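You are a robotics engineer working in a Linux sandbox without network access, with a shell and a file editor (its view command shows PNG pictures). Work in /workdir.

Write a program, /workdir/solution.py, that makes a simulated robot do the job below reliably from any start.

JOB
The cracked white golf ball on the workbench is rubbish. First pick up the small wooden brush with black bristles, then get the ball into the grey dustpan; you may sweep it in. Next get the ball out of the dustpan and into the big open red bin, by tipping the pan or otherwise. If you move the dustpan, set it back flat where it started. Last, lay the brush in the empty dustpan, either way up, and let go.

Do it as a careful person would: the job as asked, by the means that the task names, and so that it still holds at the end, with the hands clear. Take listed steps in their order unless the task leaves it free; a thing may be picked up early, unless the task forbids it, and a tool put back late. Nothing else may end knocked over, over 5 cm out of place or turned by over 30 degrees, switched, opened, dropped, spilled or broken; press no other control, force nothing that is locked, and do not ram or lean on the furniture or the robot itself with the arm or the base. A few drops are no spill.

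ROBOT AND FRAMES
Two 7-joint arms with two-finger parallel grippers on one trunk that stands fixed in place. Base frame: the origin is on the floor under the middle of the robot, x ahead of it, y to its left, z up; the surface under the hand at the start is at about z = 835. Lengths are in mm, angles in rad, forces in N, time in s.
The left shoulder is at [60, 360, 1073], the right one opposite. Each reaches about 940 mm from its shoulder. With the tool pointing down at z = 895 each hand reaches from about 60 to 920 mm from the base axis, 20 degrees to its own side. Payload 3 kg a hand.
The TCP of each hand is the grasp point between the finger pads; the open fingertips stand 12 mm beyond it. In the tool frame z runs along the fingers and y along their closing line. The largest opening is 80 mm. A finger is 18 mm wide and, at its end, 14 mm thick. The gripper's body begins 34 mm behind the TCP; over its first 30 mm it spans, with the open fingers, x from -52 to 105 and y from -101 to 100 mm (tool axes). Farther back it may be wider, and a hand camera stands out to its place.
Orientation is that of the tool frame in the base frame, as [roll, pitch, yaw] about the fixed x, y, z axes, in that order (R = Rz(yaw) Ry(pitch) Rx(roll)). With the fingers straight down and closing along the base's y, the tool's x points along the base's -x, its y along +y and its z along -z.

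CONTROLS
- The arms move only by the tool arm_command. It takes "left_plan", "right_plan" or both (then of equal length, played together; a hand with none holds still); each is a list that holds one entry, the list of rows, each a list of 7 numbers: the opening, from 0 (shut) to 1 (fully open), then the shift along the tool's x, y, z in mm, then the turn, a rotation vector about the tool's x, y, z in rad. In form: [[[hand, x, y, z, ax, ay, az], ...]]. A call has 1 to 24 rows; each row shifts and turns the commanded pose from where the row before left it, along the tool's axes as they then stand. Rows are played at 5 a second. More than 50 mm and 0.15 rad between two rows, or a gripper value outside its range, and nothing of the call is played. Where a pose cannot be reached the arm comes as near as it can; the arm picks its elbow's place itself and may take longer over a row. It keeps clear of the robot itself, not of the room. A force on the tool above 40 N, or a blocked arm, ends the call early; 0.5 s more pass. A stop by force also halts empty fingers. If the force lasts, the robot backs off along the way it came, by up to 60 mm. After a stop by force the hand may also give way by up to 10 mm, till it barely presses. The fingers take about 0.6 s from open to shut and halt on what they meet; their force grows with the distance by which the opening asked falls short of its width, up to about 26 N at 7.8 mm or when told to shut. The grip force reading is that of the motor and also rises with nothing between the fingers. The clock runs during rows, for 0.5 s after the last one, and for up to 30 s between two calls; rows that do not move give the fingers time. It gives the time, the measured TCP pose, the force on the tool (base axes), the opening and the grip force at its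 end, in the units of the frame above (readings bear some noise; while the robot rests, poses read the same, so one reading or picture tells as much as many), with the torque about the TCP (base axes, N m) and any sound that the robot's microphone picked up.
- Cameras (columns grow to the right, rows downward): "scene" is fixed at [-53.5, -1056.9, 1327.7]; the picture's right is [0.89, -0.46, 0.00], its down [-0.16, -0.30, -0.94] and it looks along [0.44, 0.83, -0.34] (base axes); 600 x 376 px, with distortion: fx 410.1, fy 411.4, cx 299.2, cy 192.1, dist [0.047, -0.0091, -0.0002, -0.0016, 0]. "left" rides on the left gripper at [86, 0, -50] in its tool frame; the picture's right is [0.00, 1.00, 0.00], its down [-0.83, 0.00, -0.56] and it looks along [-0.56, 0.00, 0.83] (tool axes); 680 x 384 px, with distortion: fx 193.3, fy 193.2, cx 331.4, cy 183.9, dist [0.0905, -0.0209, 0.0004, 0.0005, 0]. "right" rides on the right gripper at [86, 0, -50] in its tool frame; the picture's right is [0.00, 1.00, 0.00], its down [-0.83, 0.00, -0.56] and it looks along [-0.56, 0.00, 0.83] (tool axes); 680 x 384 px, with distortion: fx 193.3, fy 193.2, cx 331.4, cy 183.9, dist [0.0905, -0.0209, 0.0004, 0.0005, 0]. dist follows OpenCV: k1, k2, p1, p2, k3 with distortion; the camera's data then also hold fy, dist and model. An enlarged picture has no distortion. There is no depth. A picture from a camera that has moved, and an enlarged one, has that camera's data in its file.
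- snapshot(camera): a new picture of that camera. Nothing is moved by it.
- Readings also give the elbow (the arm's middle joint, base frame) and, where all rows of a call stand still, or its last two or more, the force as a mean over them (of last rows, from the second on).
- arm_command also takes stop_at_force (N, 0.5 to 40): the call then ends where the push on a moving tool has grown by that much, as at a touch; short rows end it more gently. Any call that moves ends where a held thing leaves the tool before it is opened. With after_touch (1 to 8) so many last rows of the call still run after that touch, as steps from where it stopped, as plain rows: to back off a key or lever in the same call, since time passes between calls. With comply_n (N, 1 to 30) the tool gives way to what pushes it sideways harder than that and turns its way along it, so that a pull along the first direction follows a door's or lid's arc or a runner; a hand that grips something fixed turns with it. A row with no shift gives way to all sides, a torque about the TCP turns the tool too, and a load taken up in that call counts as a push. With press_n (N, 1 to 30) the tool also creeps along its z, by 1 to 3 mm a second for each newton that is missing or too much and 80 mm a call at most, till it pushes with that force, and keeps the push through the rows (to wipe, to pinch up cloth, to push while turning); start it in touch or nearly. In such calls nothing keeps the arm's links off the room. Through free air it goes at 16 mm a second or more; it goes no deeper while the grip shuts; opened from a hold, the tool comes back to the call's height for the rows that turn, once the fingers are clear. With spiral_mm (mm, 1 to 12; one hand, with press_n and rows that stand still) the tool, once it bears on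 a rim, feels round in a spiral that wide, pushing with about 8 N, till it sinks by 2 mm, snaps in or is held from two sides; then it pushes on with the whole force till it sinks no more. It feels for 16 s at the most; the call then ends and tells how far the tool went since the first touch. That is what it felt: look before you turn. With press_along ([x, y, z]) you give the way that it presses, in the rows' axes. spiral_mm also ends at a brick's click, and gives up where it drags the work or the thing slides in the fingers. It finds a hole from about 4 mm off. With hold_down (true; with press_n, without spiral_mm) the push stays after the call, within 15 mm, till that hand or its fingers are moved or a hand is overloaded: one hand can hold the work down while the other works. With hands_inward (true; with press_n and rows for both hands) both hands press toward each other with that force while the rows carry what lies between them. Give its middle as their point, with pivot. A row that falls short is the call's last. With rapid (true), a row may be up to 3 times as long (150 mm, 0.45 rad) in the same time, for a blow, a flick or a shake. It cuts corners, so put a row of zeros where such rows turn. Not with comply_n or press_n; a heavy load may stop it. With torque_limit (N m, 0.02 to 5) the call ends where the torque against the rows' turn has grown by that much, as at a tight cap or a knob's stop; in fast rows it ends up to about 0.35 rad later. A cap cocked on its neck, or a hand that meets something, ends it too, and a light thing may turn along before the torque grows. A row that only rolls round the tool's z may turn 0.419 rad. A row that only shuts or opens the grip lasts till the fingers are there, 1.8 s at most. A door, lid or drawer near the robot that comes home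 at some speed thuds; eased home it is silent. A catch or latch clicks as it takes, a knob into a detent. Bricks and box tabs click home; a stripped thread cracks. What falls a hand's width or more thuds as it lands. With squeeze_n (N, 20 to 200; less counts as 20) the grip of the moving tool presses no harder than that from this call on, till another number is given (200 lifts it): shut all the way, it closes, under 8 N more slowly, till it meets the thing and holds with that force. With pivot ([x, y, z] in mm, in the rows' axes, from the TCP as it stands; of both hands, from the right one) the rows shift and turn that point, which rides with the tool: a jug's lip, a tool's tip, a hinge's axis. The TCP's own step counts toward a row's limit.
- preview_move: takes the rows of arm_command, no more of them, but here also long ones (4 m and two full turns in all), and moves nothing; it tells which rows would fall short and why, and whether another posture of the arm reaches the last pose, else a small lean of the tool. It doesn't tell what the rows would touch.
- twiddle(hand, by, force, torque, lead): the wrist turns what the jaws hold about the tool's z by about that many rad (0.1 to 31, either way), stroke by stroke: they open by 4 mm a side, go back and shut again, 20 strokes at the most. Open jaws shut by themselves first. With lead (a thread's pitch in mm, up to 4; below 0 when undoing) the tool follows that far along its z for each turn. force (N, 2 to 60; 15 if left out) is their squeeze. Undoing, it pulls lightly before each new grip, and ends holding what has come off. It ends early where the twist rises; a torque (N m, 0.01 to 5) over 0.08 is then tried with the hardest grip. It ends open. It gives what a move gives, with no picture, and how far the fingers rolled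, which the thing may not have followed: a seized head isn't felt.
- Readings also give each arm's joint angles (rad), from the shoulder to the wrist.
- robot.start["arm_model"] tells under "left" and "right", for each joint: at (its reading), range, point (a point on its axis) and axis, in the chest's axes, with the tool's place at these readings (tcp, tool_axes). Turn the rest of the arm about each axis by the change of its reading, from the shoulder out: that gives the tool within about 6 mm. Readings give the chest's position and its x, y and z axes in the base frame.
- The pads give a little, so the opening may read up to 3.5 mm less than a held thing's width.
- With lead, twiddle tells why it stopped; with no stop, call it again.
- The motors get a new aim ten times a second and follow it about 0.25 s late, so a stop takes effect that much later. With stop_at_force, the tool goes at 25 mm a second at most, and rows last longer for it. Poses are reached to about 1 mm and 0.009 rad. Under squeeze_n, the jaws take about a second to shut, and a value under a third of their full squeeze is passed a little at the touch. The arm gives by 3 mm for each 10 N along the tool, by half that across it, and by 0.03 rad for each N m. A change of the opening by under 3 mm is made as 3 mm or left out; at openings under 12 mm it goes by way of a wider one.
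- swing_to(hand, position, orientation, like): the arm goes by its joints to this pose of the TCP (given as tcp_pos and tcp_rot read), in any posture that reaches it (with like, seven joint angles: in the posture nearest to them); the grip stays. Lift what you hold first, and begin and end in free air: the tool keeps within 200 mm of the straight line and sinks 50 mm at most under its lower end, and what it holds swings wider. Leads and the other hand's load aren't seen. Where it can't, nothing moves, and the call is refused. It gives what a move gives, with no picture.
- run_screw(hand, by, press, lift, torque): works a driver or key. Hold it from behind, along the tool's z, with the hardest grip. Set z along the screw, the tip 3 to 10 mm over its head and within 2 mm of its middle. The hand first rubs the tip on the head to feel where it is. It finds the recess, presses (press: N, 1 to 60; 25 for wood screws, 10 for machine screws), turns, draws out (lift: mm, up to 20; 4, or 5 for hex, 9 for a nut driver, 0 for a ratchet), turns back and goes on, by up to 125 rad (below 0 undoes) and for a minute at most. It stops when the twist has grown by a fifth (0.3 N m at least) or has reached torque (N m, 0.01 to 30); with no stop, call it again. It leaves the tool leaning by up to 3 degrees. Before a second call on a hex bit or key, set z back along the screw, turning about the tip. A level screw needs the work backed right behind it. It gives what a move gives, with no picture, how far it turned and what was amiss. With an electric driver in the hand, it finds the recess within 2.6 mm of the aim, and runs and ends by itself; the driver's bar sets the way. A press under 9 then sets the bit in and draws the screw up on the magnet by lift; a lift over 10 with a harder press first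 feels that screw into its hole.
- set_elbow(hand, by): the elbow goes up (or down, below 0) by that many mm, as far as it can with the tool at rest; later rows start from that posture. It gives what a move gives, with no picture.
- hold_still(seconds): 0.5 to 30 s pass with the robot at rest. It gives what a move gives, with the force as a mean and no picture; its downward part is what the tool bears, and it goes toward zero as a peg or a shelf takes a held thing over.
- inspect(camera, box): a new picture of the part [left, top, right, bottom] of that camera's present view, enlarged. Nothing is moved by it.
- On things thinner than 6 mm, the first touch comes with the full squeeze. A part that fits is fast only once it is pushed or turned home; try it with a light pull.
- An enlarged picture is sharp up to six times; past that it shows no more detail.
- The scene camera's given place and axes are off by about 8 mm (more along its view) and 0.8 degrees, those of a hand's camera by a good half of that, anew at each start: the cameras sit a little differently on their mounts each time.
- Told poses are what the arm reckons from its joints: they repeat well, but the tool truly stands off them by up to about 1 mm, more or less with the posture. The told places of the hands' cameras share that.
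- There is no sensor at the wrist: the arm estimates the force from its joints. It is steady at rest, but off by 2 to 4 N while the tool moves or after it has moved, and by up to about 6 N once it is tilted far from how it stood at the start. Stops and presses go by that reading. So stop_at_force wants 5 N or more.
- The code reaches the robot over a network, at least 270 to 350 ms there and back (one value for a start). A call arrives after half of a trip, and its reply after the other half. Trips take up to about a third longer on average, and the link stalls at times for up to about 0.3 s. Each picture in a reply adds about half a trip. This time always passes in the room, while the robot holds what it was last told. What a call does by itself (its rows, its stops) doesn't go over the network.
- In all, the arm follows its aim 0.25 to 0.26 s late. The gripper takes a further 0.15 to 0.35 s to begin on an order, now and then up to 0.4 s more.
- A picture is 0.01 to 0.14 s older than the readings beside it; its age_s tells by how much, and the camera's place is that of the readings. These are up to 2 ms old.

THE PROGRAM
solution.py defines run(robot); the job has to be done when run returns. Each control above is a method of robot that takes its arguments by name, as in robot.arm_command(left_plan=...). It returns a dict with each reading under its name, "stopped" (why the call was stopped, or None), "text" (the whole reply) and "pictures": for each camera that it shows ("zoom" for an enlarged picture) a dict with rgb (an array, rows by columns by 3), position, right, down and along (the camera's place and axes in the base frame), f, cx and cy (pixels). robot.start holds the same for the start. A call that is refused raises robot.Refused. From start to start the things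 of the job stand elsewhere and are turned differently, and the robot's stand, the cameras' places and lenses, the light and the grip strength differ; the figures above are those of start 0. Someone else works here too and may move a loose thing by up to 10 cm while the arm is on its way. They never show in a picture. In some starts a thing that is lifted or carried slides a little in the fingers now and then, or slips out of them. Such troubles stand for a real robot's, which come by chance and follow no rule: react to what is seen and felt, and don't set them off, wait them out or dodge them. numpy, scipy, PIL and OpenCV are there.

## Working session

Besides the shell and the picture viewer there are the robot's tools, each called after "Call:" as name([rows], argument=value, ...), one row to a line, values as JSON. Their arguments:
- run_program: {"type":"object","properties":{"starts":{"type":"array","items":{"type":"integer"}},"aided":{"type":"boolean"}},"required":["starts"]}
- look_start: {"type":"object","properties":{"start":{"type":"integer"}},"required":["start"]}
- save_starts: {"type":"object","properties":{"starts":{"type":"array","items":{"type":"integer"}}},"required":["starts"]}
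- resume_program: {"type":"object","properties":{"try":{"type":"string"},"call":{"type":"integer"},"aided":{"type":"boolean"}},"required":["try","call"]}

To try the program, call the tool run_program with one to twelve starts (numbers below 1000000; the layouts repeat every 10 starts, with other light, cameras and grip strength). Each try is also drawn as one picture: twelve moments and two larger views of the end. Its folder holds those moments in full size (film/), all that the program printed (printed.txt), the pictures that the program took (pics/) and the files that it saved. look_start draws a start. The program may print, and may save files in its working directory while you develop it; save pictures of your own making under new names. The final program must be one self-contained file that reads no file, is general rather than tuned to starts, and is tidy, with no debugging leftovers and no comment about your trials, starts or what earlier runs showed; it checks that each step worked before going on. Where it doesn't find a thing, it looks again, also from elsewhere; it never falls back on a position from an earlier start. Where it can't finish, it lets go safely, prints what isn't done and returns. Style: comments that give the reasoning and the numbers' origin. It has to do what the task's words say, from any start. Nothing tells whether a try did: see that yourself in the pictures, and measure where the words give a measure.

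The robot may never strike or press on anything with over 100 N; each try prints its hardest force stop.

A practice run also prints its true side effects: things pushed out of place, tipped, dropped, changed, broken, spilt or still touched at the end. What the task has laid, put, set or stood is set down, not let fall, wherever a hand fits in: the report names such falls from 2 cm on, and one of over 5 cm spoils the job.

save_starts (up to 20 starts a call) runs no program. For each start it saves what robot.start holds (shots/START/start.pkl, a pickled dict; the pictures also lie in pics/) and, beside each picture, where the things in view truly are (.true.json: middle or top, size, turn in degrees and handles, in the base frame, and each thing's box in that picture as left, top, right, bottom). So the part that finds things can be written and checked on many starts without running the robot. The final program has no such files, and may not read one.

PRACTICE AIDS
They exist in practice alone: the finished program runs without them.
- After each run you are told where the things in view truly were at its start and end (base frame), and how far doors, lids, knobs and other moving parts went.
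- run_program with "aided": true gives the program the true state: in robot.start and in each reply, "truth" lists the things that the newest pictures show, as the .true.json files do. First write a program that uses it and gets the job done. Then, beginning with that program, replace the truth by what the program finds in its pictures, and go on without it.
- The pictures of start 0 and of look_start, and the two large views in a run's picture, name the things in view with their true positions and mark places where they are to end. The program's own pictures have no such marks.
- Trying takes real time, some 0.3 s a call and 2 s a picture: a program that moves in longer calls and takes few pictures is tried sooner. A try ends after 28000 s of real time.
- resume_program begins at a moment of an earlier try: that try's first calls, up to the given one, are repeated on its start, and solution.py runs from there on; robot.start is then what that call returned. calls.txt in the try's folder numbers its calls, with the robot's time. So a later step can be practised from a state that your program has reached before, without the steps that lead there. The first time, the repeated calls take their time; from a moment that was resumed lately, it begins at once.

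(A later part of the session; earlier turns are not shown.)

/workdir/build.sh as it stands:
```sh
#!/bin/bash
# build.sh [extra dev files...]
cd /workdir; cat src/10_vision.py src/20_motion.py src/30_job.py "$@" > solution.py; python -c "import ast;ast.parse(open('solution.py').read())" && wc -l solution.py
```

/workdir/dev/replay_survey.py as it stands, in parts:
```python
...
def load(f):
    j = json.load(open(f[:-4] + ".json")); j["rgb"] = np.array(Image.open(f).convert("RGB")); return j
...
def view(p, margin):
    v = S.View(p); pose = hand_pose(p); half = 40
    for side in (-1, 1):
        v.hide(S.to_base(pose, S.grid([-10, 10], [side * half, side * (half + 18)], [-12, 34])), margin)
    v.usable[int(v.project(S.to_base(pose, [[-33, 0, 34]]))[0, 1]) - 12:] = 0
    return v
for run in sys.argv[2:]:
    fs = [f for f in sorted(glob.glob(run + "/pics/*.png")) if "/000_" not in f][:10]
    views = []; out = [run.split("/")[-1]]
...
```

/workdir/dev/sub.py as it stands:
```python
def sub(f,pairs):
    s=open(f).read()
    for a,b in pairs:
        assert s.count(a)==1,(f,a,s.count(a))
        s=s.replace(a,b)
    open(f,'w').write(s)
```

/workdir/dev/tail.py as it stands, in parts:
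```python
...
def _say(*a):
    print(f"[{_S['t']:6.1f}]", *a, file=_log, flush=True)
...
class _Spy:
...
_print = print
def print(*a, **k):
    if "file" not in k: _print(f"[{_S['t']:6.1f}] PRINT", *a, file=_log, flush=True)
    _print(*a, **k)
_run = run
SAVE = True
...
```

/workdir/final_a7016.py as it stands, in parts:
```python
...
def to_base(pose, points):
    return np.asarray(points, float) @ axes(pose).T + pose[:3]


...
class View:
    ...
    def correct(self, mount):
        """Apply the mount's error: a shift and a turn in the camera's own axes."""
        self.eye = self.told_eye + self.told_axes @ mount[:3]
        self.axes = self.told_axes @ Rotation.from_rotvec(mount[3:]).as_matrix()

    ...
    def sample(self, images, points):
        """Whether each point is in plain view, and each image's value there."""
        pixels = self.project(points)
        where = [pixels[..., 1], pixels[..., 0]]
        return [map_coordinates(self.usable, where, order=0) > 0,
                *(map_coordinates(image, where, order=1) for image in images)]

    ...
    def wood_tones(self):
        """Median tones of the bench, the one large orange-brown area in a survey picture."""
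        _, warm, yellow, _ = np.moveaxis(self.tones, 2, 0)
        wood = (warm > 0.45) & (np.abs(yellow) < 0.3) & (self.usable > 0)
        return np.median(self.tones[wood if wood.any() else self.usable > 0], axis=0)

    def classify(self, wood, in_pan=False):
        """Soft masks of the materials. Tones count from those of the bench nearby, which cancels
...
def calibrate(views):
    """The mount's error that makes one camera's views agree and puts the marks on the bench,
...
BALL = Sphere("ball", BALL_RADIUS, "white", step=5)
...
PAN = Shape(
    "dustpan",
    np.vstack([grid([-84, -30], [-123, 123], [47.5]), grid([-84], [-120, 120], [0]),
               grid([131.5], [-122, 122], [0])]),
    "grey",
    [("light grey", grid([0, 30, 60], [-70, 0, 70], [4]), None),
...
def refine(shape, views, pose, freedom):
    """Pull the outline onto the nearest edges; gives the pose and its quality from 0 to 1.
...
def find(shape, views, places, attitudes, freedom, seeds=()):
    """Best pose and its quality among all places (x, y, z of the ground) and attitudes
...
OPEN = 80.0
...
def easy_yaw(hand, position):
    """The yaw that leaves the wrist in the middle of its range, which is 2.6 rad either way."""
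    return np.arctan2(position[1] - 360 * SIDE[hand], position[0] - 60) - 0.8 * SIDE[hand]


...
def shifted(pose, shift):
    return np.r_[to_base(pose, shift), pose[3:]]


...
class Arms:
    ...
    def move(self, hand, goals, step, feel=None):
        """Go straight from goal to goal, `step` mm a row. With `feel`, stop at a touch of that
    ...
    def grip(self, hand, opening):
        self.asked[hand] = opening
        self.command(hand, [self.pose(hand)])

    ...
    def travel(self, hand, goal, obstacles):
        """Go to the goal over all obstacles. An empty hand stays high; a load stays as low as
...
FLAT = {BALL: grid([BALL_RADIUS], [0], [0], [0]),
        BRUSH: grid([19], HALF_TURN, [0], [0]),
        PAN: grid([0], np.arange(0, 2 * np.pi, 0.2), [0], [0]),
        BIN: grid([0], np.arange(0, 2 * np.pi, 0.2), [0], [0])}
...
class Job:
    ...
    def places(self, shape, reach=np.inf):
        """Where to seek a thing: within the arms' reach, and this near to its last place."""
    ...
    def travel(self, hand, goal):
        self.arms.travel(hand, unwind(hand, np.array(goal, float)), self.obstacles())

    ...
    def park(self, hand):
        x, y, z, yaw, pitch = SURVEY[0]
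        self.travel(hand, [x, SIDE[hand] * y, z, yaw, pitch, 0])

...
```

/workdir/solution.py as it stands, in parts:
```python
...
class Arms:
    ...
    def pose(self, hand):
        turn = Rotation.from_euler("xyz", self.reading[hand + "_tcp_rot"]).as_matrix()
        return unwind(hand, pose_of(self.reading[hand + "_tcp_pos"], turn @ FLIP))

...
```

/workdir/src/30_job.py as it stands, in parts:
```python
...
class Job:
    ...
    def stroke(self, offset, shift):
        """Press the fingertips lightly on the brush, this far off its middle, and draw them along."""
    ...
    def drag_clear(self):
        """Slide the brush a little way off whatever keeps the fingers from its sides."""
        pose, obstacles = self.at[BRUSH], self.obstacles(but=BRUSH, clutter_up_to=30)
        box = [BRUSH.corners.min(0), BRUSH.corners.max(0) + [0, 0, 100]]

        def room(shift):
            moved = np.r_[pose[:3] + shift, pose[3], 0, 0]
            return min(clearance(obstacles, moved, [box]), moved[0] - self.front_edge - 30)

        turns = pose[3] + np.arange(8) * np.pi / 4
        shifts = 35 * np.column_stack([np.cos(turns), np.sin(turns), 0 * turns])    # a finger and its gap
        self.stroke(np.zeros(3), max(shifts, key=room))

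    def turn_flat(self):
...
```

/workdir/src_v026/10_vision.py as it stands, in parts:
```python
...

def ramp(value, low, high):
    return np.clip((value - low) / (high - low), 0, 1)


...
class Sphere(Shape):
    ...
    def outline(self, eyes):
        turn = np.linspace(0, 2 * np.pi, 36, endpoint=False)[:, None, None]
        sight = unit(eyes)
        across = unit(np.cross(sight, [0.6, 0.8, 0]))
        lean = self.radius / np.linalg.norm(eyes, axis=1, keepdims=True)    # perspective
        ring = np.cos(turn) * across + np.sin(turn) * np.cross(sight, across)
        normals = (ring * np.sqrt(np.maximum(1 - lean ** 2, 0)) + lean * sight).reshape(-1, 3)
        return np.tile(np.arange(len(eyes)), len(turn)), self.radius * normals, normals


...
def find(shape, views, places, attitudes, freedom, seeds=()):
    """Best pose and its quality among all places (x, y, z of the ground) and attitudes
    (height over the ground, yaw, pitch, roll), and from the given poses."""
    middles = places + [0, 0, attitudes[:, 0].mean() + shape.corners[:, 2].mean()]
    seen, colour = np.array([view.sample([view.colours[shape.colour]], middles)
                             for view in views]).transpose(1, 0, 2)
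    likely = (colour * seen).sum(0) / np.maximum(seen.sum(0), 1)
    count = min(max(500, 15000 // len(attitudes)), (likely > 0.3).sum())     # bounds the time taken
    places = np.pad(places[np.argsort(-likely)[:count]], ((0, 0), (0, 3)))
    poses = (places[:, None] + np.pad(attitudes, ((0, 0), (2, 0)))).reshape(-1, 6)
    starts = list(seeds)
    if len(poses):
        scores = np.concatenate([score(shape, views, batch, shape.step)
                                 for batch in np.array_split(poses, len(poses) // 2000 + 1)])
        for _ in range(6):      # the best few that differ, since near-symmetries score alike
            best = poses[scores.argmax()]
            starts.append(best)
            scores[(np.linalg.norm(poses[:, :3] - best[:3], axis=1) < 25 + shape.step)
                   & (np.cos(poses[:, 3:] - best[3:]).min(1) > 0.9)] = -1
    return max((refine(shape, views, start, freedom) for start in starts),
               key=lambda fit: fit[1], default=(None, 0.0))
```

```bash
cd /workdir && cat > dev/replay2.py <<'EOF'
import sys, json, glob, numpy as np, time, pickle
exec(open("dev/replay_survey.py").read().split("for run in")[0])
def nudged(shape, views, p, q, freedom):
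    best = (p, q)
    for d in ([1,0,0],[-1,0,0],[0,1,0],[0,-1,0]):
        f = S.refine(shape, views, S.shifted(p, np.array(d) * shape.step), freedom)
        if f[1] > best[1]: best = f
    return best
for run in sys.argv[2:]:
    fs = [f for f in sorted(glob.glob(run + "/pics/*.png")) if "/000_" not in f][:10]
    views = []; out = [run.split("/")[-1]]
    for hand in ("left", "right"):
        new = [view(load(f), 25) for f in fs if hand in f]
        m = S.calibrate(new)
        if m is None: out.append(hand + " FAILED"); continue
        w = new[0].wood_tones()
        for v in new: v.classify(w)
        views += new
    class R: start = {}
    job = S.Job(R)
    for shape in (S.BIN, S.PAN, S.BRUSH, S.BALL):
        p, q = S.find(shape, views, job.places(shape), S.FLAT[shape], S.SLIDE)
        p2, q2 = nudged(shape, views, p, q, S.SLIDE)
        job.at[shape] = p2
        out.append(f"{shape.name} {q:.2f}>{q2:.2f} d{np.linalg.norm((p2-p)[:2]):.0f}")
    print(" | ".join(out), flush=True)
EOF
export OMP_NUM_THREADS=1 OPENBLAS_NUM_THREADS=1
(python dev/replay2.py final_a7016.py runs/026_* runs/027_* runs/030_* > /tmp/rp_a.txt 2>&1 &
python dev/replay2.py final_a7016.py runs/028_* runs/029_* > /tmp/rp_b.txt 2>&1; wait); cat /tmp/rp_a.txt /tmp/rp_b.txt
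```

```text
026_start100 | bin 0.82>0.82 d0 | dustpan 0.93>0.93 d0 | brush 0.70>0.70 d0 | ball 0.77>0.77 d0
026_start101 | bin 0.85>0.85 d0 | dustpan 0.94>0.94 d0 | brush 0.82>0.82 d0 | ball 0.70>0.70 d0
026_start102 | bin 0.84>0.84 d0 | dustpan 0.23>0.23 d0 | brush 0.85>0.85 d0 | ball 0.76>0.76 d0
026_start103 | bin 0.88>0.88 d0 | dustpan 0.93>0.93 d0 | brush 0.85>0.85 d0 | ball 0.71>0.71 d0
026_start104 | bin 0.76>0.76 d0 | dustpan 0.94>0.94 d0 | brush 0.82>0.83 d0 | ball 0.65>0.65 d0
026_start105 | bin 0.85>0.85 d0 | dustpan 0.18>0.18 d0 | brush 0.86>0.86 d0 | ball 0.69>0.69 d0
026_start106 | bin 0.84>0.84 d0 | dustpan 0.87>0.87 d0 | brush 0.77>0.77 d0 | ball 0.74>0.74 d0
026_start107 | bin 0.90>0.90 d0 | dustpan 0.90>0.90 d0 | brush 0.70>0.70 d0 | ball 0.76>0.76 d0
026_start108 | bin 0.80>0.80 d0 | dustpan 0.83>0.83 d0 | brush 0.77>0.77 d0 | ball 0.58>0.58 d0
026_start109 | bin 0.87>0.87 d0 | dustpan 0.79>0.79 d0 | brush 0.82>0.82 d0 | ball 0.58>0.58 d0
027_start110 | bin 0.81>0.81 d0 | dustpan 0.94>0.94 d0 | brush 0.69>0.70 d0 | ball 0.75>0.75 d0
027_start111 | bin 0.85>0.85 d0 | dustpan 0.77>0.95 d2 | brush 0.81>0.81 d0 | ball 0.77>0.77 d0
027_start112 | bin 0.83>0.83 d0 | dustpan 0.94>0.94 d0 | brush 0.82>0.82 d0 | ball 0.82>0.82 d0
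027_start113 | bin 0.86>0.86 d0 | dustpan 0.93>0.93 d0 | brush 0.78>0.78 d0 | ball 0.74>0.74 d0
027_start114 | bin 0.75>0.75 d0 | dustpan 0.93>0.93 d0 | brush 0.82>0.82 d0 | ball 0.70>0.70 d0
027_start115 | bin 0.85>0.85 d0 | dustpan 0.73>0.73 d0 | brush 0.87>0.87 d0 | ball 0.73>0.73 d0
027_start116 | bin 0.86>0.86 d0 | dustpan 0.88>0.88 d0 | brush 0.76>0.76 d0 | ball 0.79>0.79 d0
027_start117 | bin 0.91>0.91 d0 | dustpan 0.83>0.83 d0 | brush 0.73>0.73 d0 | ball 0.74>0.74 d0
027_start118 | bin 0.81>0.81 d0 | dustpan 0.83>0.83 d0 | brush 0.78>0.78 d0 | ball 0.65>0.65 d0
027_start119 | bin 0.88>0.88 d0 | dustpan 0.77>0.77 d0 | brush 0.82>0.82 d0 | ball 0.61>0.61 d0
030_start20565 | bin 0.84>0.84 d0 | dustpan 0.73>0.73 d0 | brush 0.86>0.86 d0 | ball 0.71>0.71 d0
028_start10786 | bin 0.86>0.86 d0 | dustpan 0.88>0.88 d0 | brush 0.75>0.75 d0 | ball 0.81>0.81 d0
028_start11897 | bin 0.90>0.90 d0 | dustpan 0.87>0.87 d0 | brush 0.71>0.72 d0 | ball 0.72>0.72 d0
028_start12908 | bin 0.82>0.82 d0 | dustpan 0.82>0.82 d0 | brush 0.78>0.78 d0 | ball 0.64>0.64 d0
028_start13019 | bin 0.88>0.88 d0 | dustpan 0.78>0.78 d0 | brush 0.80>0.80 d0 | ball 0.64>0.64 d0
028_start4120 | bin 0.85>0.85 d0 | dustpan 0.94>0.94 d0 | brush 0.72>0.72 d0 | ball 0.78>0.78 d0
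028_start5231 | bin 0.85>0.85 d0 | dustpan 0.94>0.94 d0 | brush 0.83>0.83 d0 | ball 0.70>0.70 d0
028_start6342 | bin 0.82>0.82 d0 | dustpan 0.95>0.95 d0 | brush 0.84>0.84 d0 | ball 0.79>0.79 d0
028_start7453 | bin 0.85>0.85 d0 | dustpan 0.95>0.95 d0 | brush 0.85>0.85 d0 | ball 0.82>0.82 d0
028_start8564 | bin 0.79>0.79 d0 | dustpan 0.93>0.93 d0 | brush 0.84>0.84 d0 | ball 0.71>0.71 d0
028_start9675 | bin 0.86>0.86 d0 | dustpan 0.75>0.75 d0 | brush 0.86>0.86 d0 | ball 0.74>0.74 d0
029_start20010 | bin 0.82>0.82 d0 | dustpan 0.95>0.95 d0 | brush 0.74>0.74 d0 | ball 0.75>0.75 d0
029_start20121 | bin 0.85>0.85 d0 | dustpan 0.93>0.93 d0 | brush 0.84>0.84 d0 | ball 0.61>0.61 d0
029_start20232 | bin 0.83>0.83 d0 | dustpan 0.93>0.93 d0 | brush 0.79>0.79 d0 | ball 0.76>0.76 d0
029_start20343 | bin 0.85>0.85 d0 | dustpan 0.95>0.95 d0 | brush 0.85>0.85 d0 | ball 0.78>0.78 d0
029_start20454 | bin 0.76>0.76 d0 | dustpan 0.93>0.93 d0 | brush 0.82>0.82 d0 | ball 0.62>0.62 d0
029_start20565 | bin 0.86>0.86 d0 | dustpan 0.74>0.74 d0 | brush 0.86>0.86 d0 | ball 0.70>0.70 d0
029_start20676 | bin 0.86>0.86 d0 | dustpan 0.87>0.87 d0 | brush 0.76>0.76 d0 | ball 0.72>0.72 d0
029_start20787 | bin 0.87>0.87 d0 | dustpan 0.85>0.85 d0 | brush 0.71>0.71 d0 | ball 0.75>0.75 d0
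029_start20898 | bin 0.81>0.81 d0 | dustpan 0.85>0.85 d0 | brush 0.79>0.79 d0 | ball 0.66>0.66 d0
029_start20909 | bin 0.88>0.88 d0 | dustpan 0.79>0.79 d0 | brush 0.82>0.82 d0 | ball 0.66>0.66 d0
029_start21015 | bin 0.85>0.85 d0 | dustpan 0.75>0.75 d0 | brush 0.83>0.83 d0 | ball 0.75>0.75 d0
029_start21126 | bin 0.86>0.86 d0 | dustpan 0.88>0.88 d0 | brush 0.75>0.75 d0 | ball 0.82>0.82 d0
```

```bash
cd /workdir && cat > dev/cache_surveys.py <<'EOF'
import sys, json, glob, numpy as np, time, pickle, os
exec(open("dev/replay_survey.py").read().split("for run in")[0])
os.makedirs("/tmp/sv", exist_ok=True)
for run in sys.argv[2:]:
    fs = [f for f in sorted(glob.glob(run + "/pics/*.png")) if "/000_" not in f][:10]
    mounts = {}
    for hand in ("left", "right"):
        mounts[hand] = S.calibrate([view(load(f), 25) for f in fs if hand in f])
    pickle.dump((fs, mounts), open("/tmp/sv/" + run.split("/")[-1] + ".pkl", "wb"))
EOF
cat > dev/svlib.py <<'EOF'
import sys, pickle, glob
exec(open("dev/replay_survey.py").read().split("for run in")[0])
TRUE = {0:((365,-611),(558,28),(500,-180),(405,377)),1:((336,-625),(349,47),(450,-230),(410,351)),2:((481,-533),(525,70),(500,-180),(396,373)),
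3:((449,-582),(608,10),(550,-180),(498,430)),4:((385,-400),(388,7),(450,-180),(352,425)),5:((490,-387),(426,76),(488,-135),(510,401)),
6:((459,-519),(480,117),(524,-171),(425,384)),7:((474,-348),(460,160),(500,-130),(460,451)),8:((472,-576),(515,34),(550,-130),(463,496)),9:((443,-586),(384,106),(497,-120),(496,426))}
def survey(name):
    fs, mounts = pickle.load(open(f"/tmp/sv/{name}.pkl", "rb")); views = []
    for hand in ("left", "right"):
        new = [view(load(f), 25) for f in fs if hand in f]
        for v in new: v.correct(mounts[hand])
        w = new[0].wood_tones()
        for v in new: v.classify(w)
        views += new
    return views, dict(zip((S.BRUSH, S.BALL, S.PAN, S.BIN), map(np.array, TRUE[int(name[-1])])))
class R: start = {}
NAMES = sorted(f.split("/")[-1][:-4] for f in glob.glob("/tmp/sv/*.pkl"))
EOF
export OMP_NUM_THREADS=1 OPENBLAS_NUM_THREADS=1
(python dev/cache_surveys.py final_a7016.py runs/026_* runs/027_* runs/030_* & python dev/cache_surveys.py final_a7016.py runs/028_* runs/029_*; wait)
cat > /tmp/rank.py <<'EOF'
exec(open("dev/svlib.py").read())
for name in NAMES:
    views, T = survey(name); job = S.Job(R); out=[name]
    for shape in (S.BIN, S.PAN, S.BRUSH, S.BALL):
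        places = job.places(shape); att = S.FLAT[shape]
        middles = places + [0, 0, att[:, 0].mean() + shape.corners[:, 2].mean()]
        seen, colour = np.array([v.sample([v.colours[shape.colour]], middles) for v in views]).transpose(1, 0, 2)
        likely = (colour * seen).sum(0) / np.maximum(seen.sum(0), 1)
        k = np.linalg.norm(places[:, :2] - T[shape], axis=1).argmin()
        out.append(f"{shape.name[:4]} {likely[k]:.2f} #{(likely > likely[k]).sum()}/{(likely>0.3).sum()} cap {max(500, 15000 // len(att))}")
    print(" | ".join(out), flush=True)
EOF
python /tmp/rank.py final_a7016.py > /tmp/rank.txt; grep -E "102|105|20565|start111|start100|start109" /tmp/rank.txt; python - <<'EOF'
import re
rows=[re.findall(r"(\w+) ([\d.]+) #(\d+)/(\d+)",l) for l in open("/tmp/rank.txt")]
for i in range(4):
    print(rows[0][i][0],"likely min",min(float(r[i][1]) for r in rows),"ranks",sorted(int(r[i][2]) for r in rows)[-8:],"total max",max(int(r[i][3]) for r in rows))
EOF
```

```text
026_start100 | bin 1.00 #0/450 cap 500 | dust 1.00 #0/1818 cap 500 | brus 1.00 #0/2730 cap 714 | ball 0.91 #330/8276 cap 15000
026_start102 | bin 1.00 #0/458 cap 500 | dust 1.00 #0/1834 cap 500 | brus 1.00 #0/2481 cap 714 | ball 0.89 #306/7988 cap 15000
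026_start105 | bin 1.00 #0/435 cap 500 | dust 1.00 #0/2145 cap 500 | brus 1.00 #0/2314 cap 714 | ball 0.82 #1563/11964 cap 15000
026_start109 | bin 1.00 #0/413 cap 500 | dust 1.00 #0/2099 cap 500 | brus 1.00 #0/2371 cap 714 | ball 0.75 #2763/11947 cap 15000
027_start111 | bin 1.00 #0/462 cap 500 | dust 1.00 #0/1687 cap 500 | brus 1.00 #0/2832 cap 714 | ball 0.84 #568/6513 cap 15000
029_start20565 | bin 1.00 #0/420 cap 500 | dust 1.00 #0/2146 cap 500 | brus 1.00 #0/2536 cap 714 | ball 0.82 #1103/11779 cap 15000
030_start20565 | bin 1.00 #0/425 cap 500 | dust 1.00 #0/2158 cap 500 | brus 1.00 #0/2554 cap 714 | ball 0.82 #986/11742 cap 15000
bin likely min 1.0 ranks [0, 0, 0, 0, 0, 0, 0, 0] total max 515
dust likely min 1.0 ranks [0, 0, 0, 0, 0, 0, 0, 0] total max 2158
brus likely min 1.0 ranks [0, 0, 0, 0, 0, 0, 66, 74] total max 3182
ball likely min 0.72 ranks [2611, 2718, 2763, 2778, 2810, 3003, 3180, 3324] total max 12670
```

```bash
cd /workdir && export OMP_NUM_THREADS=1 OPENBLAS_NUM_THREADS=1 && cat > /tmp/rank2.py <<'EOF'
exec(open("dev/svlib.py").read())
import collections
res = collections.defaultdict(list)
def mean_colour(shape, views, pts):
    seen, colour = np.array([v.sample([v.colours[shape.colour]], pts) for v in views]).swapaxes(0, 1)
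    return (colour * seen).sum(0), seen.sum(0)
for name in NAMES:
    views, T = survey(name); job = S.Job(R)
    for shape in (S.BIN, S.PAN, S.BRUSH):
        places = job.places(shape); att = S.FLAT[shape]
        middles = places + [0, 0, att[:, 0].mean() + shape.corners[:, 2].mean()]
        c, n = mean_colour(shape, views, middles); likely = c / np.maximum(n, 1)
        k = np.linalg.norm(places[:, :2] - T[shape], axis=1).argmin()
        res[shape.name, "now"].append((likely >= likely[k]).sum())
        keep = likely > 0.3; kk = keep[:k].sum()
        t = np.arange(12) * np.pi / 6
        for rf in (1.0, 1.15):
            ring = rf * np.linalg.norm(shape.corners[:, :2], axis=1).max() * np.column_stack([np.cos(t), np.sin(t), 0 * t])
            c, n = mean_colour(shape, views, middles[keep][:, None] + ring); around = c.sum(1) / np.maximum(n.sum(1), 1)
            for w in (0.1, 0.3, 0.6):
                r = likely[keep] - w * around
                res[shape.name, f"rf{rf} w{w}"].append((r >= r[kk]).sum())
for k, v in res.items(): print(k, "median", int(np.median(v)), "worst", [int(x) for x in sorted(v)[-5:]])
EOF
python /tmp/rank2.py final_a7016.py
```

```text
('bin', 'now') median 279 worst [288, 297, 298, 299, 300]
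('bin', 'rf1.0 w0.1') median 60 worst [90, 92, 93, 107, 112]
('bin', 'rf1.0 w0.3') median 62 worst [90, 92, 95, 109, 113]
('bin', 'rf1.0 w0.6') median 67 worst [90, 93, 95, 111, 114]
('bin', 'rf1.15 w0.1') median 39 worst [67, 73, 74, 80, 82]
('bin', 'rf1.15 w0.3') median 39 worst [67, 74, 74, 81, 82]
('bin', 'rf1.15 w0.6') median 41 worst [67, 74, 77, 81, 82]
('dustpan', 'now') median 1327 worst [1595, 1597, 1603, 1604, 1612]
('dustpan', 'rf1.0 w0.1') median 31 worst [174, 183, 188, 188, 194]
('dustpan', 'rf1.0 w0.3') median 32 worst [182, 187, 197, 197, 201]
('dustpan', 'rf1.0 w0.6') median 35 worst [186, 196, 200, 204, 217]
('dustpan', 'rf1.15 w0.1') median 119 worst [183, 197, 211, 221, 230]
('dustpan', 'rf1.15 w0.3') median 121 worst [191, 202, 215, 233, 239]
('dustpan', 'rf1.15 w0.6') median 125 worst [195, 219, 222, 236, 248]
('brush', 'now') median 75 worst [105, 145, 162, 184, 200]
('brush', 'rf1.0 w0.1') median 14 worst [33, 41, 55, 61, 74]
('brush', 'rf1.0 w0.3') median 16 worst [34, 43, 59, 70, 82]
('brush', 'rf1.0 w0.6') median 18 worst [36, 54, 63, 75, 87]
('brush', 'rf1.15 w0.1') median 3 worst [8, 10, 13, 13, 14]
('brush', 'rf1.15 w0.3') median 3 worst [9, 10, 13, 14, 14]
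('brush', 'rf1.15 w0.6') median 3 worst [10, 10, 13, 14, 14]
```

```bash
cd /workdir && export OMP_NUM_THREADS=1 OPENBLAS_NUM_THREADS=1 && cp src/10_vision.py /tmp/vision_old.py && cat > /tmp/ed2.py <<'EOF'
import sys; sys.path.insert(0, "dev")
from sub import sub
sub("src/10_vision.py", [
('''def ramp(value, low, high):''','''def ring(radius, count, first=0):
    """Points evenly round a level circle, the first at this angle."""
    turns = first + np.arange(count) * 2 * np.pi / count
    return radius * np.column_stack([np.cos(turns), np.sin(turns), np.zeros(count)])


def ramp(value, low, high):'''),
('''        ring = np.cos(turn) * across + np.sin(turn) * np.cross(sight, across)
        normals = (ring * np.sqrt''','''        radial = np.cos(turn) * across + np.sin(turn) * np.cross(sight, across)
        normals = (radial * np.sqrt'''),
('''    middles = places + [0, 0, attitudes[:, 0].mean() + shape.corners[:, 2].mean()]
    seen, colour = np.array([view.sample([view.colours[shape.colour]], middles)
                             for view in views]).transpose(1, 0, 2)
    likely = (colour * seen).sum(0) / np.maximum(seen.sum(0), 1)
    count = min(max(500, 15000 // len(attitudes)), (likely > 0.3).sum())     # bounds the time taken
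    places = np.pad(places[np.argsort(-likely)[:count]], ((0, 0), (0, 3)))
''','''    def colour_at(places, offsets):
        points = places[:, None] + offsets + [0, 0, attitudes[:, 0].mean() + shape.corners[:, 2].mean()]
        seen, colour = np.array([view.sample([view.colours[shape.colour]], points)
                                 for view in views]).swapaxes(0, 1)
        return (colour * seen).sum((0, 2)) / np.maximum(seen.sum((0, 2)), 1)

    # Only the likeliest places are scored, which bounds the time taken. Wide areas may have the
    # thing's colour too, as the floor has the pan's, so among equals it counts that it ends all round.
    places = places[colour_at(places, 0) > 0.3]
    outside = ring(np.linalg.norm(shape.corners[:, :2], axis=1).max() + shape.step, 12)
    likely = colour_at(places, 0) - 0.1 * colour_at(places, outside)
    count = max(500, 15000 // len(attitudes))
    places = np.pad(places[np.argsort(-likely)[:count]], ((0, 0), (0, 3)))
'''),
])
sub("src/30_job.py", [
('''        turns = pose[3] + np.arange(8) * np.pi / 4
        shifts = 35 * np.column_stack([np.cos(turns), np.sin(turns), 0 * turns])    # a finger and its gap
        self.stroke(np.zeros(3), max(shifts, key=room))
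''','''        self.stroke(np.zeros(3), max(ring(35, 8, pose[3]), key=room))       # 35 mm let a finger in
'''),
])
EOF
python /tmp/ed2.py && ./build.sh && cat > /tmp/sv_all.py <<'EOF'
exec(open("dev/svlib.py").read())
import collections, time
res = collections.defaultdict(list)
for name in NAMES:
    views, T = survey(name); job = S.Job(R)
    for shape in (S.BIN, S.PAN, S.BRUSH, S.BALL):
        p, q = S.find(shape, views, job.places(shape), S.FLAT[shape], S.SLIDE); job.at[shape] = p
        res[shape.name].append((q, np.linalg.norm(p[:2] - T[shape])))
for k, v in res.items():
    v = np.array(v); print(k, "lowest q", np.round(np.sort(v[:, 0])[:4], 2).tolist(), "largest errors", np.sort(v[:, 1])[-3:])
print("empty:", S.find(S.BALL, views, np.empty((0, 3)), S.FLAT[S.BALL], S.SLIDE), S.find(S.PAN, views, np.array([[5000., 0, 835]]), S.FLAT[S.PAN], S.SLIDE))
EOF
(python /tmp/sv_all.py solution.py > /tmp/sv_all.txt 2>&1 & python dev/regress.py src/10_vision.py /tmp/r_new2.pkl > /tmp/reg2.txt 2>&1; wait); cat /tmp/sv_all.txt; tail -25 /tmp/reg2.txt | cut -c1-200
```

```text
1191 solution.py
Still running in the background as job /tmp/bash_jobs.1000/2d0c29e31cbe (pid 7810).
```

```bash
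cat /tmp/bash_jobs.1000/2d0c29e31cbe/stdout /tmp/bash_jobs.1000/2d0c29e31cbe/stderr | cut -c1-220; cd /workdir; ls -la /tmp/r_*.pkl; tail -22 dev/regress.py
```

```text
1191 solution.py
bin lowest q [0.75, 0.76, 0.76, 0.79] largest errors [2.3 2.7 3.1]
dustpan lowest q [0.73, 0.73, 0.74, 0.75] largest errors [2.1 2.3 3.1]
brush lowest q [0.69, 0.7, 0.7, 0.71] largest errors [2.  2.3 2.6]
ball lowest q [0.58, 0.58, 0.61, 0.61] largest errors [2.2 2.4 2.7]
empty: (None, 0.0) (None, 0.0)
ball in bin hover                n= 25 q min 0.44 p10 0.50 med 0.66  err med 1.3 max 2.5
ball in bin multi                n=  1 q min 0.45 p10 0.45 med 0.45  err med 1.4 max 1.4
ball in dustpan hover            n= 50 q min 0.68 p10 0.69 med 0.73  err med 1.2 max 3.1
ball in dustpan near             n= 50 q min 0.43 p10 0.55 med 0.68  err med 1.2 max 3.2
ball near                        n= 50 q min 0.56 p10 0.68 med 0.74  err med 1.2 max 2.7
ball survey                      n= 40 q min 0.51 p10 0.60 med 0.71  err med 1.1 max 2.4
bin loaded                       n= 26 q min 0.55 p10 0.60 med 0.67  err med 2.6 max 5.0
bin survey                       n= 41 q min 0.75 p10 0.81 med 0.85  err med 1.1 max 2.6
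brush hover                      n=104 q min 0.60 p10 0.78 med 0.82  err med 1.6 max 3.2
brush in dustpan hover           n= 75 q min 0.62 p10 0.84 med 0.95  err med 0.9 max 2.5
brush in dustpan multi           n=  1 q min 0.47 p10 0.47 med 0.47  err med 1.7 max 1.7
brush in dustpan near            n= 45 q min 0.51 p10 0.80 med 0.89  err med 1.2 max 2.1
brush multi                      n=  1 q min 0.65 p10 0.65 med 0.65  err med 2.0 max 2.0
brush near                       n=161 q min 0.40 p10 0.62 med 0.78  err med 1.6 max 8.1
brush survey                     n= 40 q min 0.69 p10 0.72 med 0.80  err med 1.2 max 2.5
brushside hover                  n=  1 q min 0.76 p10 0.76 med 0.76  err med 3.2 max 3.2
brushside in dustpan hover       n= 13 q min 0.77 p10 0.78 med 0.80  err med 2.1 max 2.9
brushside in dustpan multi       n=  6 q min 0.60 p10 0.63 med 0.68  err med 1.4 max 1.7
brushside in dustpan near        n=  6 q min 0.66 p10 0.66 med 0.68  err med 1.9 max 2.4
brushside in dustpan survey      n=  1 q min 0.86 p10 0.86 med 0.86  err med 1.5 max 1.5
brushside multi                  n=  5 q min 0.54 p10 0.54 med 0.71  err med 1.1 max 1.4
brushside near                   n= 10 q min 0.64 p10 0.64 med 0.71  err med 1.9 max 3.7
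dustpan hover                    n= 41 q min 0.55 p10 0.80 med 0.83  err med 1.8 max 2.9
dustpan loaded                   n= 62 q min 0.31 p10 0.62 med 0.88  err med 1.3 max 6.8
dustpan survey                   n= 40 q min 0.71 p10 0.74 med 0.87  err med 0.9 max 2.7
-rw-r--r-- 1 agent agent 46266 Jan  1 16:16 /tmp/r_a.pkl
-rw-r--r-- 1 agent agent 46266 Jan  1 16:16 /tmp/r_b.pkl
-rw-r--r-- 1 agent agent 46266 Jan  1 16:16 /tmp/r_c.pkl
-rw-r--r-- 1 agent agent 46266 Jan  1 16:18 /tmp/r_new.pkl
-rw-r--r-- 1 agent agent 64115 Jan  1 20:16 /tmp/r_new2.pkl
-rw-r--r-- 1 agent agent 46266 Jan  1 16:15 /tmp/r_old.pkl
        vs=[cache.setdefault(n,None) or cache.__setitem__(n,lv(run,n)) or cache[n] for n in range(a,b+1)]
        T=vs[-1].d['T'][name]; kind=''
        if name=='brush':
            if tilt>80 and tilt<90 and abs(abs(p[5])-1.5)<0.3: p[2]=T[2]; p[4]=0; p[5]=np.sign(p[5])*1.48; kind='side'
            elif tilt>1: continue
        at=vs[-1].d['at']
        if name in('ball','brush') and 'dustpan' in at:
            for ves in (PAN,BIN):
                l=to_local(at[ves.name],T[:3])[:2]
                if ((l>FLOORS[ves][1])&(l<FLOORS[ves][2])).all(): kind+=' in '+ves.name
        z=vs[0].d['pose'][2]
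        kind+=' survey' if len(vs)>5 else ' multi' if len(vs)>1 else ' loaded' if vs[0].d['load'] else ' near' if z<960 else ' hover'
        q=refine(SH[name],vs,p,SLIDE); res[(run,name,a,b,kind)]=(q[1],np.linalg.norm((q[0]-T)[:2]))
    return res
if __name__=='__main__':
    from multiprocessing import Pool
    runs=[r for r in sorted(glob.glob('runs/0[01]*')) if os.path.exists(r+'/map.pkl') and os.path.basename(r)>='008' and r!='runs/012_start35']
    res={}
    for r in Pool(os.cpu_count()).map(one,runs): res.update(r)
    pickle.dump(res,open(sys.argv[2],'wb'))
    for k in sorted({(k[1],k[4]) for k in res}):
        a=np.array([v for kk,v in res.items() if (kk[1],kk[4])==k]); print(f"{k[0]+k[1]:32s} n={len(a):3d} q min {a[:,0].min():.2f} p10 {np.percentile(a[:,0],10):.2f} med {np.median(a[:,0]):.2f}  err med {np.median(a[:,1]):.1f} max {a[:,1].max():.1f}")
```

```bash
cd /workdir && cat > dev/turnpan.py <<'EOF'


# ---- dev: turn the pan first, then run the job afresh
def run(robot):
    global SAVE
    spy = _Spy(robot); SAVE = False
    job = Job(spy); job.survey(); pan = job.at[PAN]; arms = job.arms
    ballx = job.at[BALL][0]
    choices = [45, 135, 100] if ballx > 545 else [-90, -135, -110] if ballx < 400 else [-65, 120, -125]
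    turn = np.radians(choices[int(robot.start["pictures"]["right"]["cx"] * 10) % 3])
    _print("HOOK turns the pan by", round(np.degrees(turn)))
    def at(a, flip, up=0):
        p = pan + [0, 0, 0, a, 0, 0]
        return np.r_[to_base(p, [-112, 0, 47 + up]), p[3] + flip, 0, 0]
    hand = "right"; job.park("left")
    flip = min((-2 * np.pi, -np.pi, 0, np.pi, 2 * np.pi), key=lambda f: max(abs(at(a, f)[3] - easy_yaw(hand, at(a, f))) for a in (0, turn)))
    job.travel(hand, at(0, flip, 70)); arms.move(hand, [at(0, flip)], step=8); arms.grip(hand, 0)
    arms.move(hand, [at(a, flip, 3) for a in np.linspace(0, turn, 30)] + [at(turn, flip)], step=12)
    arms.grip(hand, OPEN); arms.move(hand, [at(turn, flip, 90)], step=15); job.park(hand)
    spy.start = arms.reading; SAVE = True; _say("==== AFRESH")
    _run(spy)
EOF
./build.sh dev/tail.py dev/turnpan.py
```

```text
1277 solution.py
```

Call:
run_program(starts=[300,301,302,310,311,312], aided=true)

```text
start 300: the program ran to its end; ended at 315 s after 128 calls; force stops 0; side effects: dustpan was pushed out of place; picture: runs/031_start300/film.png
truly, at the start (base frame, mm): shoe brush middle [365.0, -611.0, 854.0], turned -61.0 degrees; cracked golf ball middle [558.0, 28.0, 856.0], turned -101.0 degrees; dustpan top [500.0, -180.0, 840.0], turned 0.0 degrees; red bin middle [405.0, 377.0, 913.0], turned 2.0 degrees; tester lever middle [894.0, 80.0, 1089.0], turned to -0.0 degrees (shut 0.0, open 88.0); sponge middle [625.0, 120.0, 851.0]; ball sleeve middle [985.0, 90.0, 1440.0], turned 0.0 degrees; ball sleeve middle [985.0, 145.0, 1440.0], turned 0.0 degrees; ball sleeve middle [985.0, 200.0, 1440.0], turned 0.0 degrees
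truly, at the end (base frame, mm): shoe brush middle [495.0, -167.0, 858.0], turned 10.0 degrees; cracked golf ball middle [431.0, 384.0, 862.0], turned -119.0 degrees; dustpan top [498.0, -180.0, 840.0], turned 100.0 degrees; red bin middle [405.0, 377.0, 913.0], turned 2.0 degrees; dustpan middle [505.0, -217.0, 867.0], turned 100.0 degrees; used golf ball middle [643.0, 354.0, 860.0], turned -90.0 degrees
truly, parts that move: tester lever turns from 0 (shut) to 88 (open) degrees: -0 at the start, -0 to -0 on the way, -0 at the end; ball washer lid turns from 0 (shut) to 105 (open) degrees: -0 at the start, -0 to -0 on the way, -0 at the end; ball washer crank turns from 0 (shut) to 360 (open) degrees: -0 at the start, -0 to -0 on the way, -0 at the end; bench scale tare button slides from 0 (shut) to 2 (open) mm: -0 at the start, -0 to -0 on the way, -0 at the end; top right drawer slides from 0 (shut) to 400 (open) mm: 0 at the start, 0 to 0 on the way, 0 at the end; dryer dial turns from 0 (shut) to 180 (open) degrees: 0 at the start, 0 to 0 on the way, 0 at the end; second right drawer slides from 0 (shut) to 400 (open) mm: 0 at the start, 0 to 0 on the way, 0 at the end
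HOOK turns the pan by 100
The job is done.

start 301: the program ran to its end; ended at 374 s after 171 calls; force stops 0; side effects: dustpan was pushed out of place; picture: runs/031_start301/film.png
truly, at the start (base frame, mm): shoe brush middle [336.0, -625.0, 854.0], turned -33.0 degrees; cracked golf ball middle [349.0, 47.0, 856.0], turned -67.0 degrees; dustpan top [450.0, -230.0, 840.0], turned 0.0 degrees; red bin middle [410.0, 351.0, 913.0], turned 0.0 degrees; tester lever middle [844.0, 30.0, 1089.0], turned to -0.0 degrees (shut 0.0, open 88.0); bench scale tare button middle [574.0, -655.0, 854.0], slid to -0.0 (shut 0.0, open 2.0); bench scale middle [660.0, -600.0, 844.0], turned -90.0 degrees; ink pad middle [740.0, -440.0, 843.0], turned -90.0 degrees; sponge middle [575.0, 70.0, 851.0]; dustpan middle [412.0, -230.0, 867.0], turned 0.0 degrees
truly, at the end (base frame, mm): shoe brush middle [447.0, -241.0, 858.0], turned -20.0 degrees; cracked golf ball middle [438.0, 356.0, 862.0], turned 18.0 degrees; dustpan top [451.0, -229.0, 840.0], turned -110.0 degrees; red bin middle [410.0, 351.0, 913.0], turned 0.0 degrees; dustpan middle [464.0, -193.0, 867.0], turned -110.0 degrees; used golf ball middle [593.0, 304.0, 860.0], turned -90.0 degrees; used golf ball middle [640.0, 270.0, 860.0], turned -20.0 degrees; used-ball tray middle [615.0, 250.0, 849.0], turned -90.0 degrees; ball washer lid middle [705.0, 470.0, 923.0], turned to -0.0 degrees (shut 0.0, open 105.0)
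truly, parts that move: tester lever turns from 0 (shut) to 88 (open) degrees: -0 at the start, -0 to -0 on the way, -0 at the end; bench scale tare button slides from 0 (shut) to 2 (open) mm: -0 at the start, -0 to -0 on the way, -0 at the end; ball washer lid turns from 0 (shut) to 105 (open) degrees: -0 at the start, -0 to -0 on the way, -0 at the end; ball washer crank turns from 0 (shut) to 360 (open) degrees: -0 at the start, -0 to -0 on the way, -0 at the end; top left drawer slides from 0 (shut) to 400 (open) mm: 0 at the start, 0 to 0 on the way, 0 at the end; top right drawer slides from 0 (shut) to 400 (open) mm: 0 at the start, 0 to 0 on the way, 0 at the end; left bench door turns from 0 (shut) to 100 (open) degrees: 0 at the start, 0 to 0 on the way, 0 at the end; second left drawer slides from 0 (shut) to 400 (open) mm: 0 at the start, 0 to 0 on the way, 0 at the end
HOOK turns the pan by -110
Trouble: the brush slipped out of the right hand
Trouble: the brush slipped out of the right hand
Trouble: the brush slipped out of the right hand
The job is done.

start 302: the program ran to its end; ended at 322 s after 131 calls; force stops 0; side effects: dustpan was pushed out of place; picture: runs/031_start302/film.png
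truly, at the start (base frame, mm): shoe brush middle [481.0, -533.0, 854.0], turned -76.0 degrees; cracked golf ball middle [525.0, 70.0, 856.0], turned -47.0 degrees; dustpan top [500.0, -180.0, 840.0], turned 0.0 degrees; red bin middle [396.0, 373.0, 913.0], turned 0.0 degrees; tester lever middle [894.0, 80.0, 1089.0], turned to -0.0 degrees (shut 0.0, open 88.0); sponge middle [625.0, 120.0, 851.0]; used golf ball middle [690.0, 320.0, 860.0], turned -20.0 degrees; used-ball tray middle [665.0, 300.0, 849.0], turned -90.0 degrees; used golf ball middle [643.0, 354.0, 860.0], turned -90.0 degrees
truly, at the end (base frame, mm): shoe brush middle [489.0, -193.0, 858.0], turned -35.0 degrees; cracked golf ball middle [423.0, 378.0, 862.0], turned -37.0 degrees; dustpan top [496.0, -182.0, 840.0], turned -125.0 degrees; red bin middle [396.0, 373.0, 913.0], turned 0.0 degrees; dustpan middle [518.0, -151.0, 867.0], turned -125.0 degrees; used golf ball middle [643.0, 354.0, 860.0], turned -90.0 degrees
truly, parts that move: tester lever turns from 0 (shut) to 88 (open) degrees: -0 at the start, -0 to -0 on the way, -0 at the end; ball washer lid turns from 0 (shut) to 105 (open) degrees: -0 at the start, -0 to -0 on the way, -0 at the end; ball washer crank turns from 0 (shut) to 360 (open) degrees: -0 at the start, -0 to -0 on the way, -0 at the end; bench scale tare button slides from 0 (shut) to 2 (open) mm: -0 at the start, -0 to -0 on the way, -0 at the end; top left drawer slides from 0 (shut) to 400 (open) mm: 0 at the start, 0 to 0 on the way, 0 at the end; second left drawer slides from 0 (shut) to 400 (open) mm: 0 at the start, 0 to 0 on the way, 0 at the end
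HOOK turns the pan by -125
The job is done.

start 310: the program ran to its end; ended at 300 s after 128 calls; force stops 0; side effects: dustpan was pushed out of place; picture: runs/031_start310/film.png
truly, at the start (base frame, mm): shoe brush middle [365.0, -611.0, 854.0], turned -61.0 degrees; cracked golf ball middle [558.0, 28.0, 856.0], turned -101.0 degrees; dustpan top [500.0, -180.0, 840.0], turned 0.0 degrees; red bin middle [405.0, 377.0, 913.0], turned 2.0 degrees
truly, at the end (base frame, mm): shoe brush middle [497.0, -170.0, 858.0], turned 10.0 degrees; cracked golf ball middle [431.0, 385.0, 862.0], turned -119.0 degrees; dustpan top [500.0, -181.0, 840.0], turned 100.0 degrees; red bin middle [405.0, 377.0, 913.0], turned 2.0 degrees; dustpan middle [506.0, -219.0, 867.0], turned 100.0 degrees; used golf ball middle [643.0, 354.0, 860.0], turned -90.0 degrees
truly, parts that move: tester lever turns from 0 (shut) to 88 (open) degrees: -0 at the start, -0 to -0 on the way, -0 at the end; ball washer lid turns from 0 (shut) to 105 (open) degrees: -0 at the start, -0 to -0 on the way, -0 at the end; ball washer crank turns from 0 (shut) to 360 (open) degrees: -0 at the start, -0 to -0 on the way, -0 at the end; bench scale tare button slides from 0 (shut) to 2 (open) mm: -0 at the start, -0 to -0 on the way, -0 at the end; top right drawer slides from 0 (shut) to 400 (open) mm: 0 at the start, 0 to 0 on the way, 0 at the end; dryer dial turns from 0 (shut) to 180 (open) degrees: 0 at the start, 0 to 0 on the way, 0 at the end; top left drawer slides from 0 (shut) to 400 (open) mm: 0 at the start, 0 to 0 on the way, 0 at the end; second left drawer slides from 0 (shut) to 400 (open) mm: 0 at the start, 0 to 0 on the way, 0 at the end
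HOOK turns the pan by 100
The job is done.

start 311: the program ran to its end; ended at 319 s after 129 calls; force stops 0; side effects: dustpan was pushed out of place; picture: runs/031_start311/film.png
truly, at the start (base frame, mm): shoe brush middle [336.0, -625.0, 854.0], turned -33.0 degrees; cracked golf ball middle [349.0, 47.0, 856.0], turned -67.0 degrees; dustpan top [450.0, -230.0, 840.0], turned 0.0 degrees; red bin middle [410.0, 351.0, 913.0], turned 0.0 degrees; tester lever middle [844.0, 30.0, 1089.0], turned to -0.0 degrees (shut 0.0, open 88.0); ball sleeve middle [935.0, 40.0, 1440.0], turned 0.0 degrees; sponge middle [575.0, 70.0, 851.0]; ball sleeve middle [935.0, 95.0, 1440.0], turned 0.0 degrees; ball sleeve middle [935.0, 150.0, 1440.0], turned 0.0 degrees
truly, at the end (base frame, mm): shoe brush middle [445.0, -238.0, 858.0], turned -21.0 degrees; cracked golf ball middle [438.0, 357.0, 862.0], turned 17.0 degrees; dustpan top [449.0, -228.0, 840.0], turned -110.0 degrees; red bin middle [410.0, 351.0, 913.0], turned 0.0 degrees; dustpan middle [462.0, -193.0, 867.0], turned -110.0 degrees; used golf ball middle [593.0, 304.0, 860.0], turned -90.0 degrees; used golf ball middle [640.0, 270.0, 860.0], turned -20.0 degrees; used-ball tray middle [615.0, 250.0, 849.0], turned -90.0 degrees; ball washer lid middle [705.0, 470.0, 923.0], turned to -0.0 degrees (shut 0.0, open 105.0)
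truly, parts that move: tester lever turns from 0 (shut) to 88 (open) degrees: -0 at the start, -0 to -0 on the way, -0 at the end; ball washer lid turns from 0 (shut) to 105 (open) degrees: -0 at the start, -0 to -0 on the way, -0 at the end; ball washer crank turns from 0 (shut) to 360 (open) degrees: -0 at the start, -0 to -0 on the way, -0 at the end; top left drawer slides from 0 (shut) to 400 (open) mm: 0 at the start, 0 to 0 on the way, 0 at the end; bench scale tare button slides from 0 (shut) to 2 (open) mm: -0 at the start, -0 to -0 on the way, -0 at the end; top right drawer slides from 0 (shut) to 400 (open) mm: 0 at the start, 0 to 0 on the way, 0 at the end; second right drawer slides from 0 (shut) to 400 (open) mm: 0 at the start, 0 to 0 on the way, 0 at the end; left bench door turns from 0 (shut) to 100 (open) degrees: 0 at the start, 0 to 0 on the way, 0 at the end
HOOK turns the pan by -110
The job is done.

start 312: the program ran to its end; ended at 320 s after 131 calls; force stops 0; side effects: dustpan was pushed out of place; picture: runs/031_start312/film.png
truly, at the start (base frame, mm): shoe brush middle [481.0, -533.0, 854.0], turned -76.0 degrees; cracked golf ball middle [525.0, 70.0, 856.0], turned -47.0 degrees; dustpan top [500.0, -180.0, 840.0], turned 0.0 degrees; red bin middle [396.0, 373.0, 913.0], turned 0.0 degrees; sponge middle [625.0, 120.0, 851.0]; dustpan middle [462.0, -180.0, 867.0], turned 0.0 degrees; tester lever middle [894.0, 80.0, 1089.0], turned to -0.0 degrees (shut 0.0, open 88.0)
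truly, at the end (base frame, mm): shoe brush middle [494.0, -192.0, 858.0], turned -35.0 degrees; cracked golf ball middle [422.0, 380.0, 862.0], turned -52.0 degrees; dustpan top [501.0, -181.0, 840.0], turned -125.0 degrees; red bin middle [396.0, 373.0, 913.0], turned 0.0 degrees; dustpan middle [523.0, -150.0, 867.0], turned -125.0 degrees; used golf ball middle [643.0, 354.0, 860.0], turned -90.0 degrees
truly, parts that move: tester lever turns from 0 (shut) to 88 (open) degrees: -0 at the start, -0 to -0 on the way, -0 at the end; ball washer lid turns from 0 (shut) to 105 (open) degrees: -0 at the start, -0 to -0 on the way, -0 at the end; ball washer crank turns from 0 (shut) to 360 (open) degrees: -0 at the start, -0 to -0 on the way, -0 at the end; bench scale tare button slides from 0 (shut) to 2 (open) mm: -0 at the start, -0 to -0 on the way, -0 at the end
HOOK turns the pan by -125
The job is done.
```

```bash
cd /workdir && ./build.sh
```

```text
1191 solution.py
```

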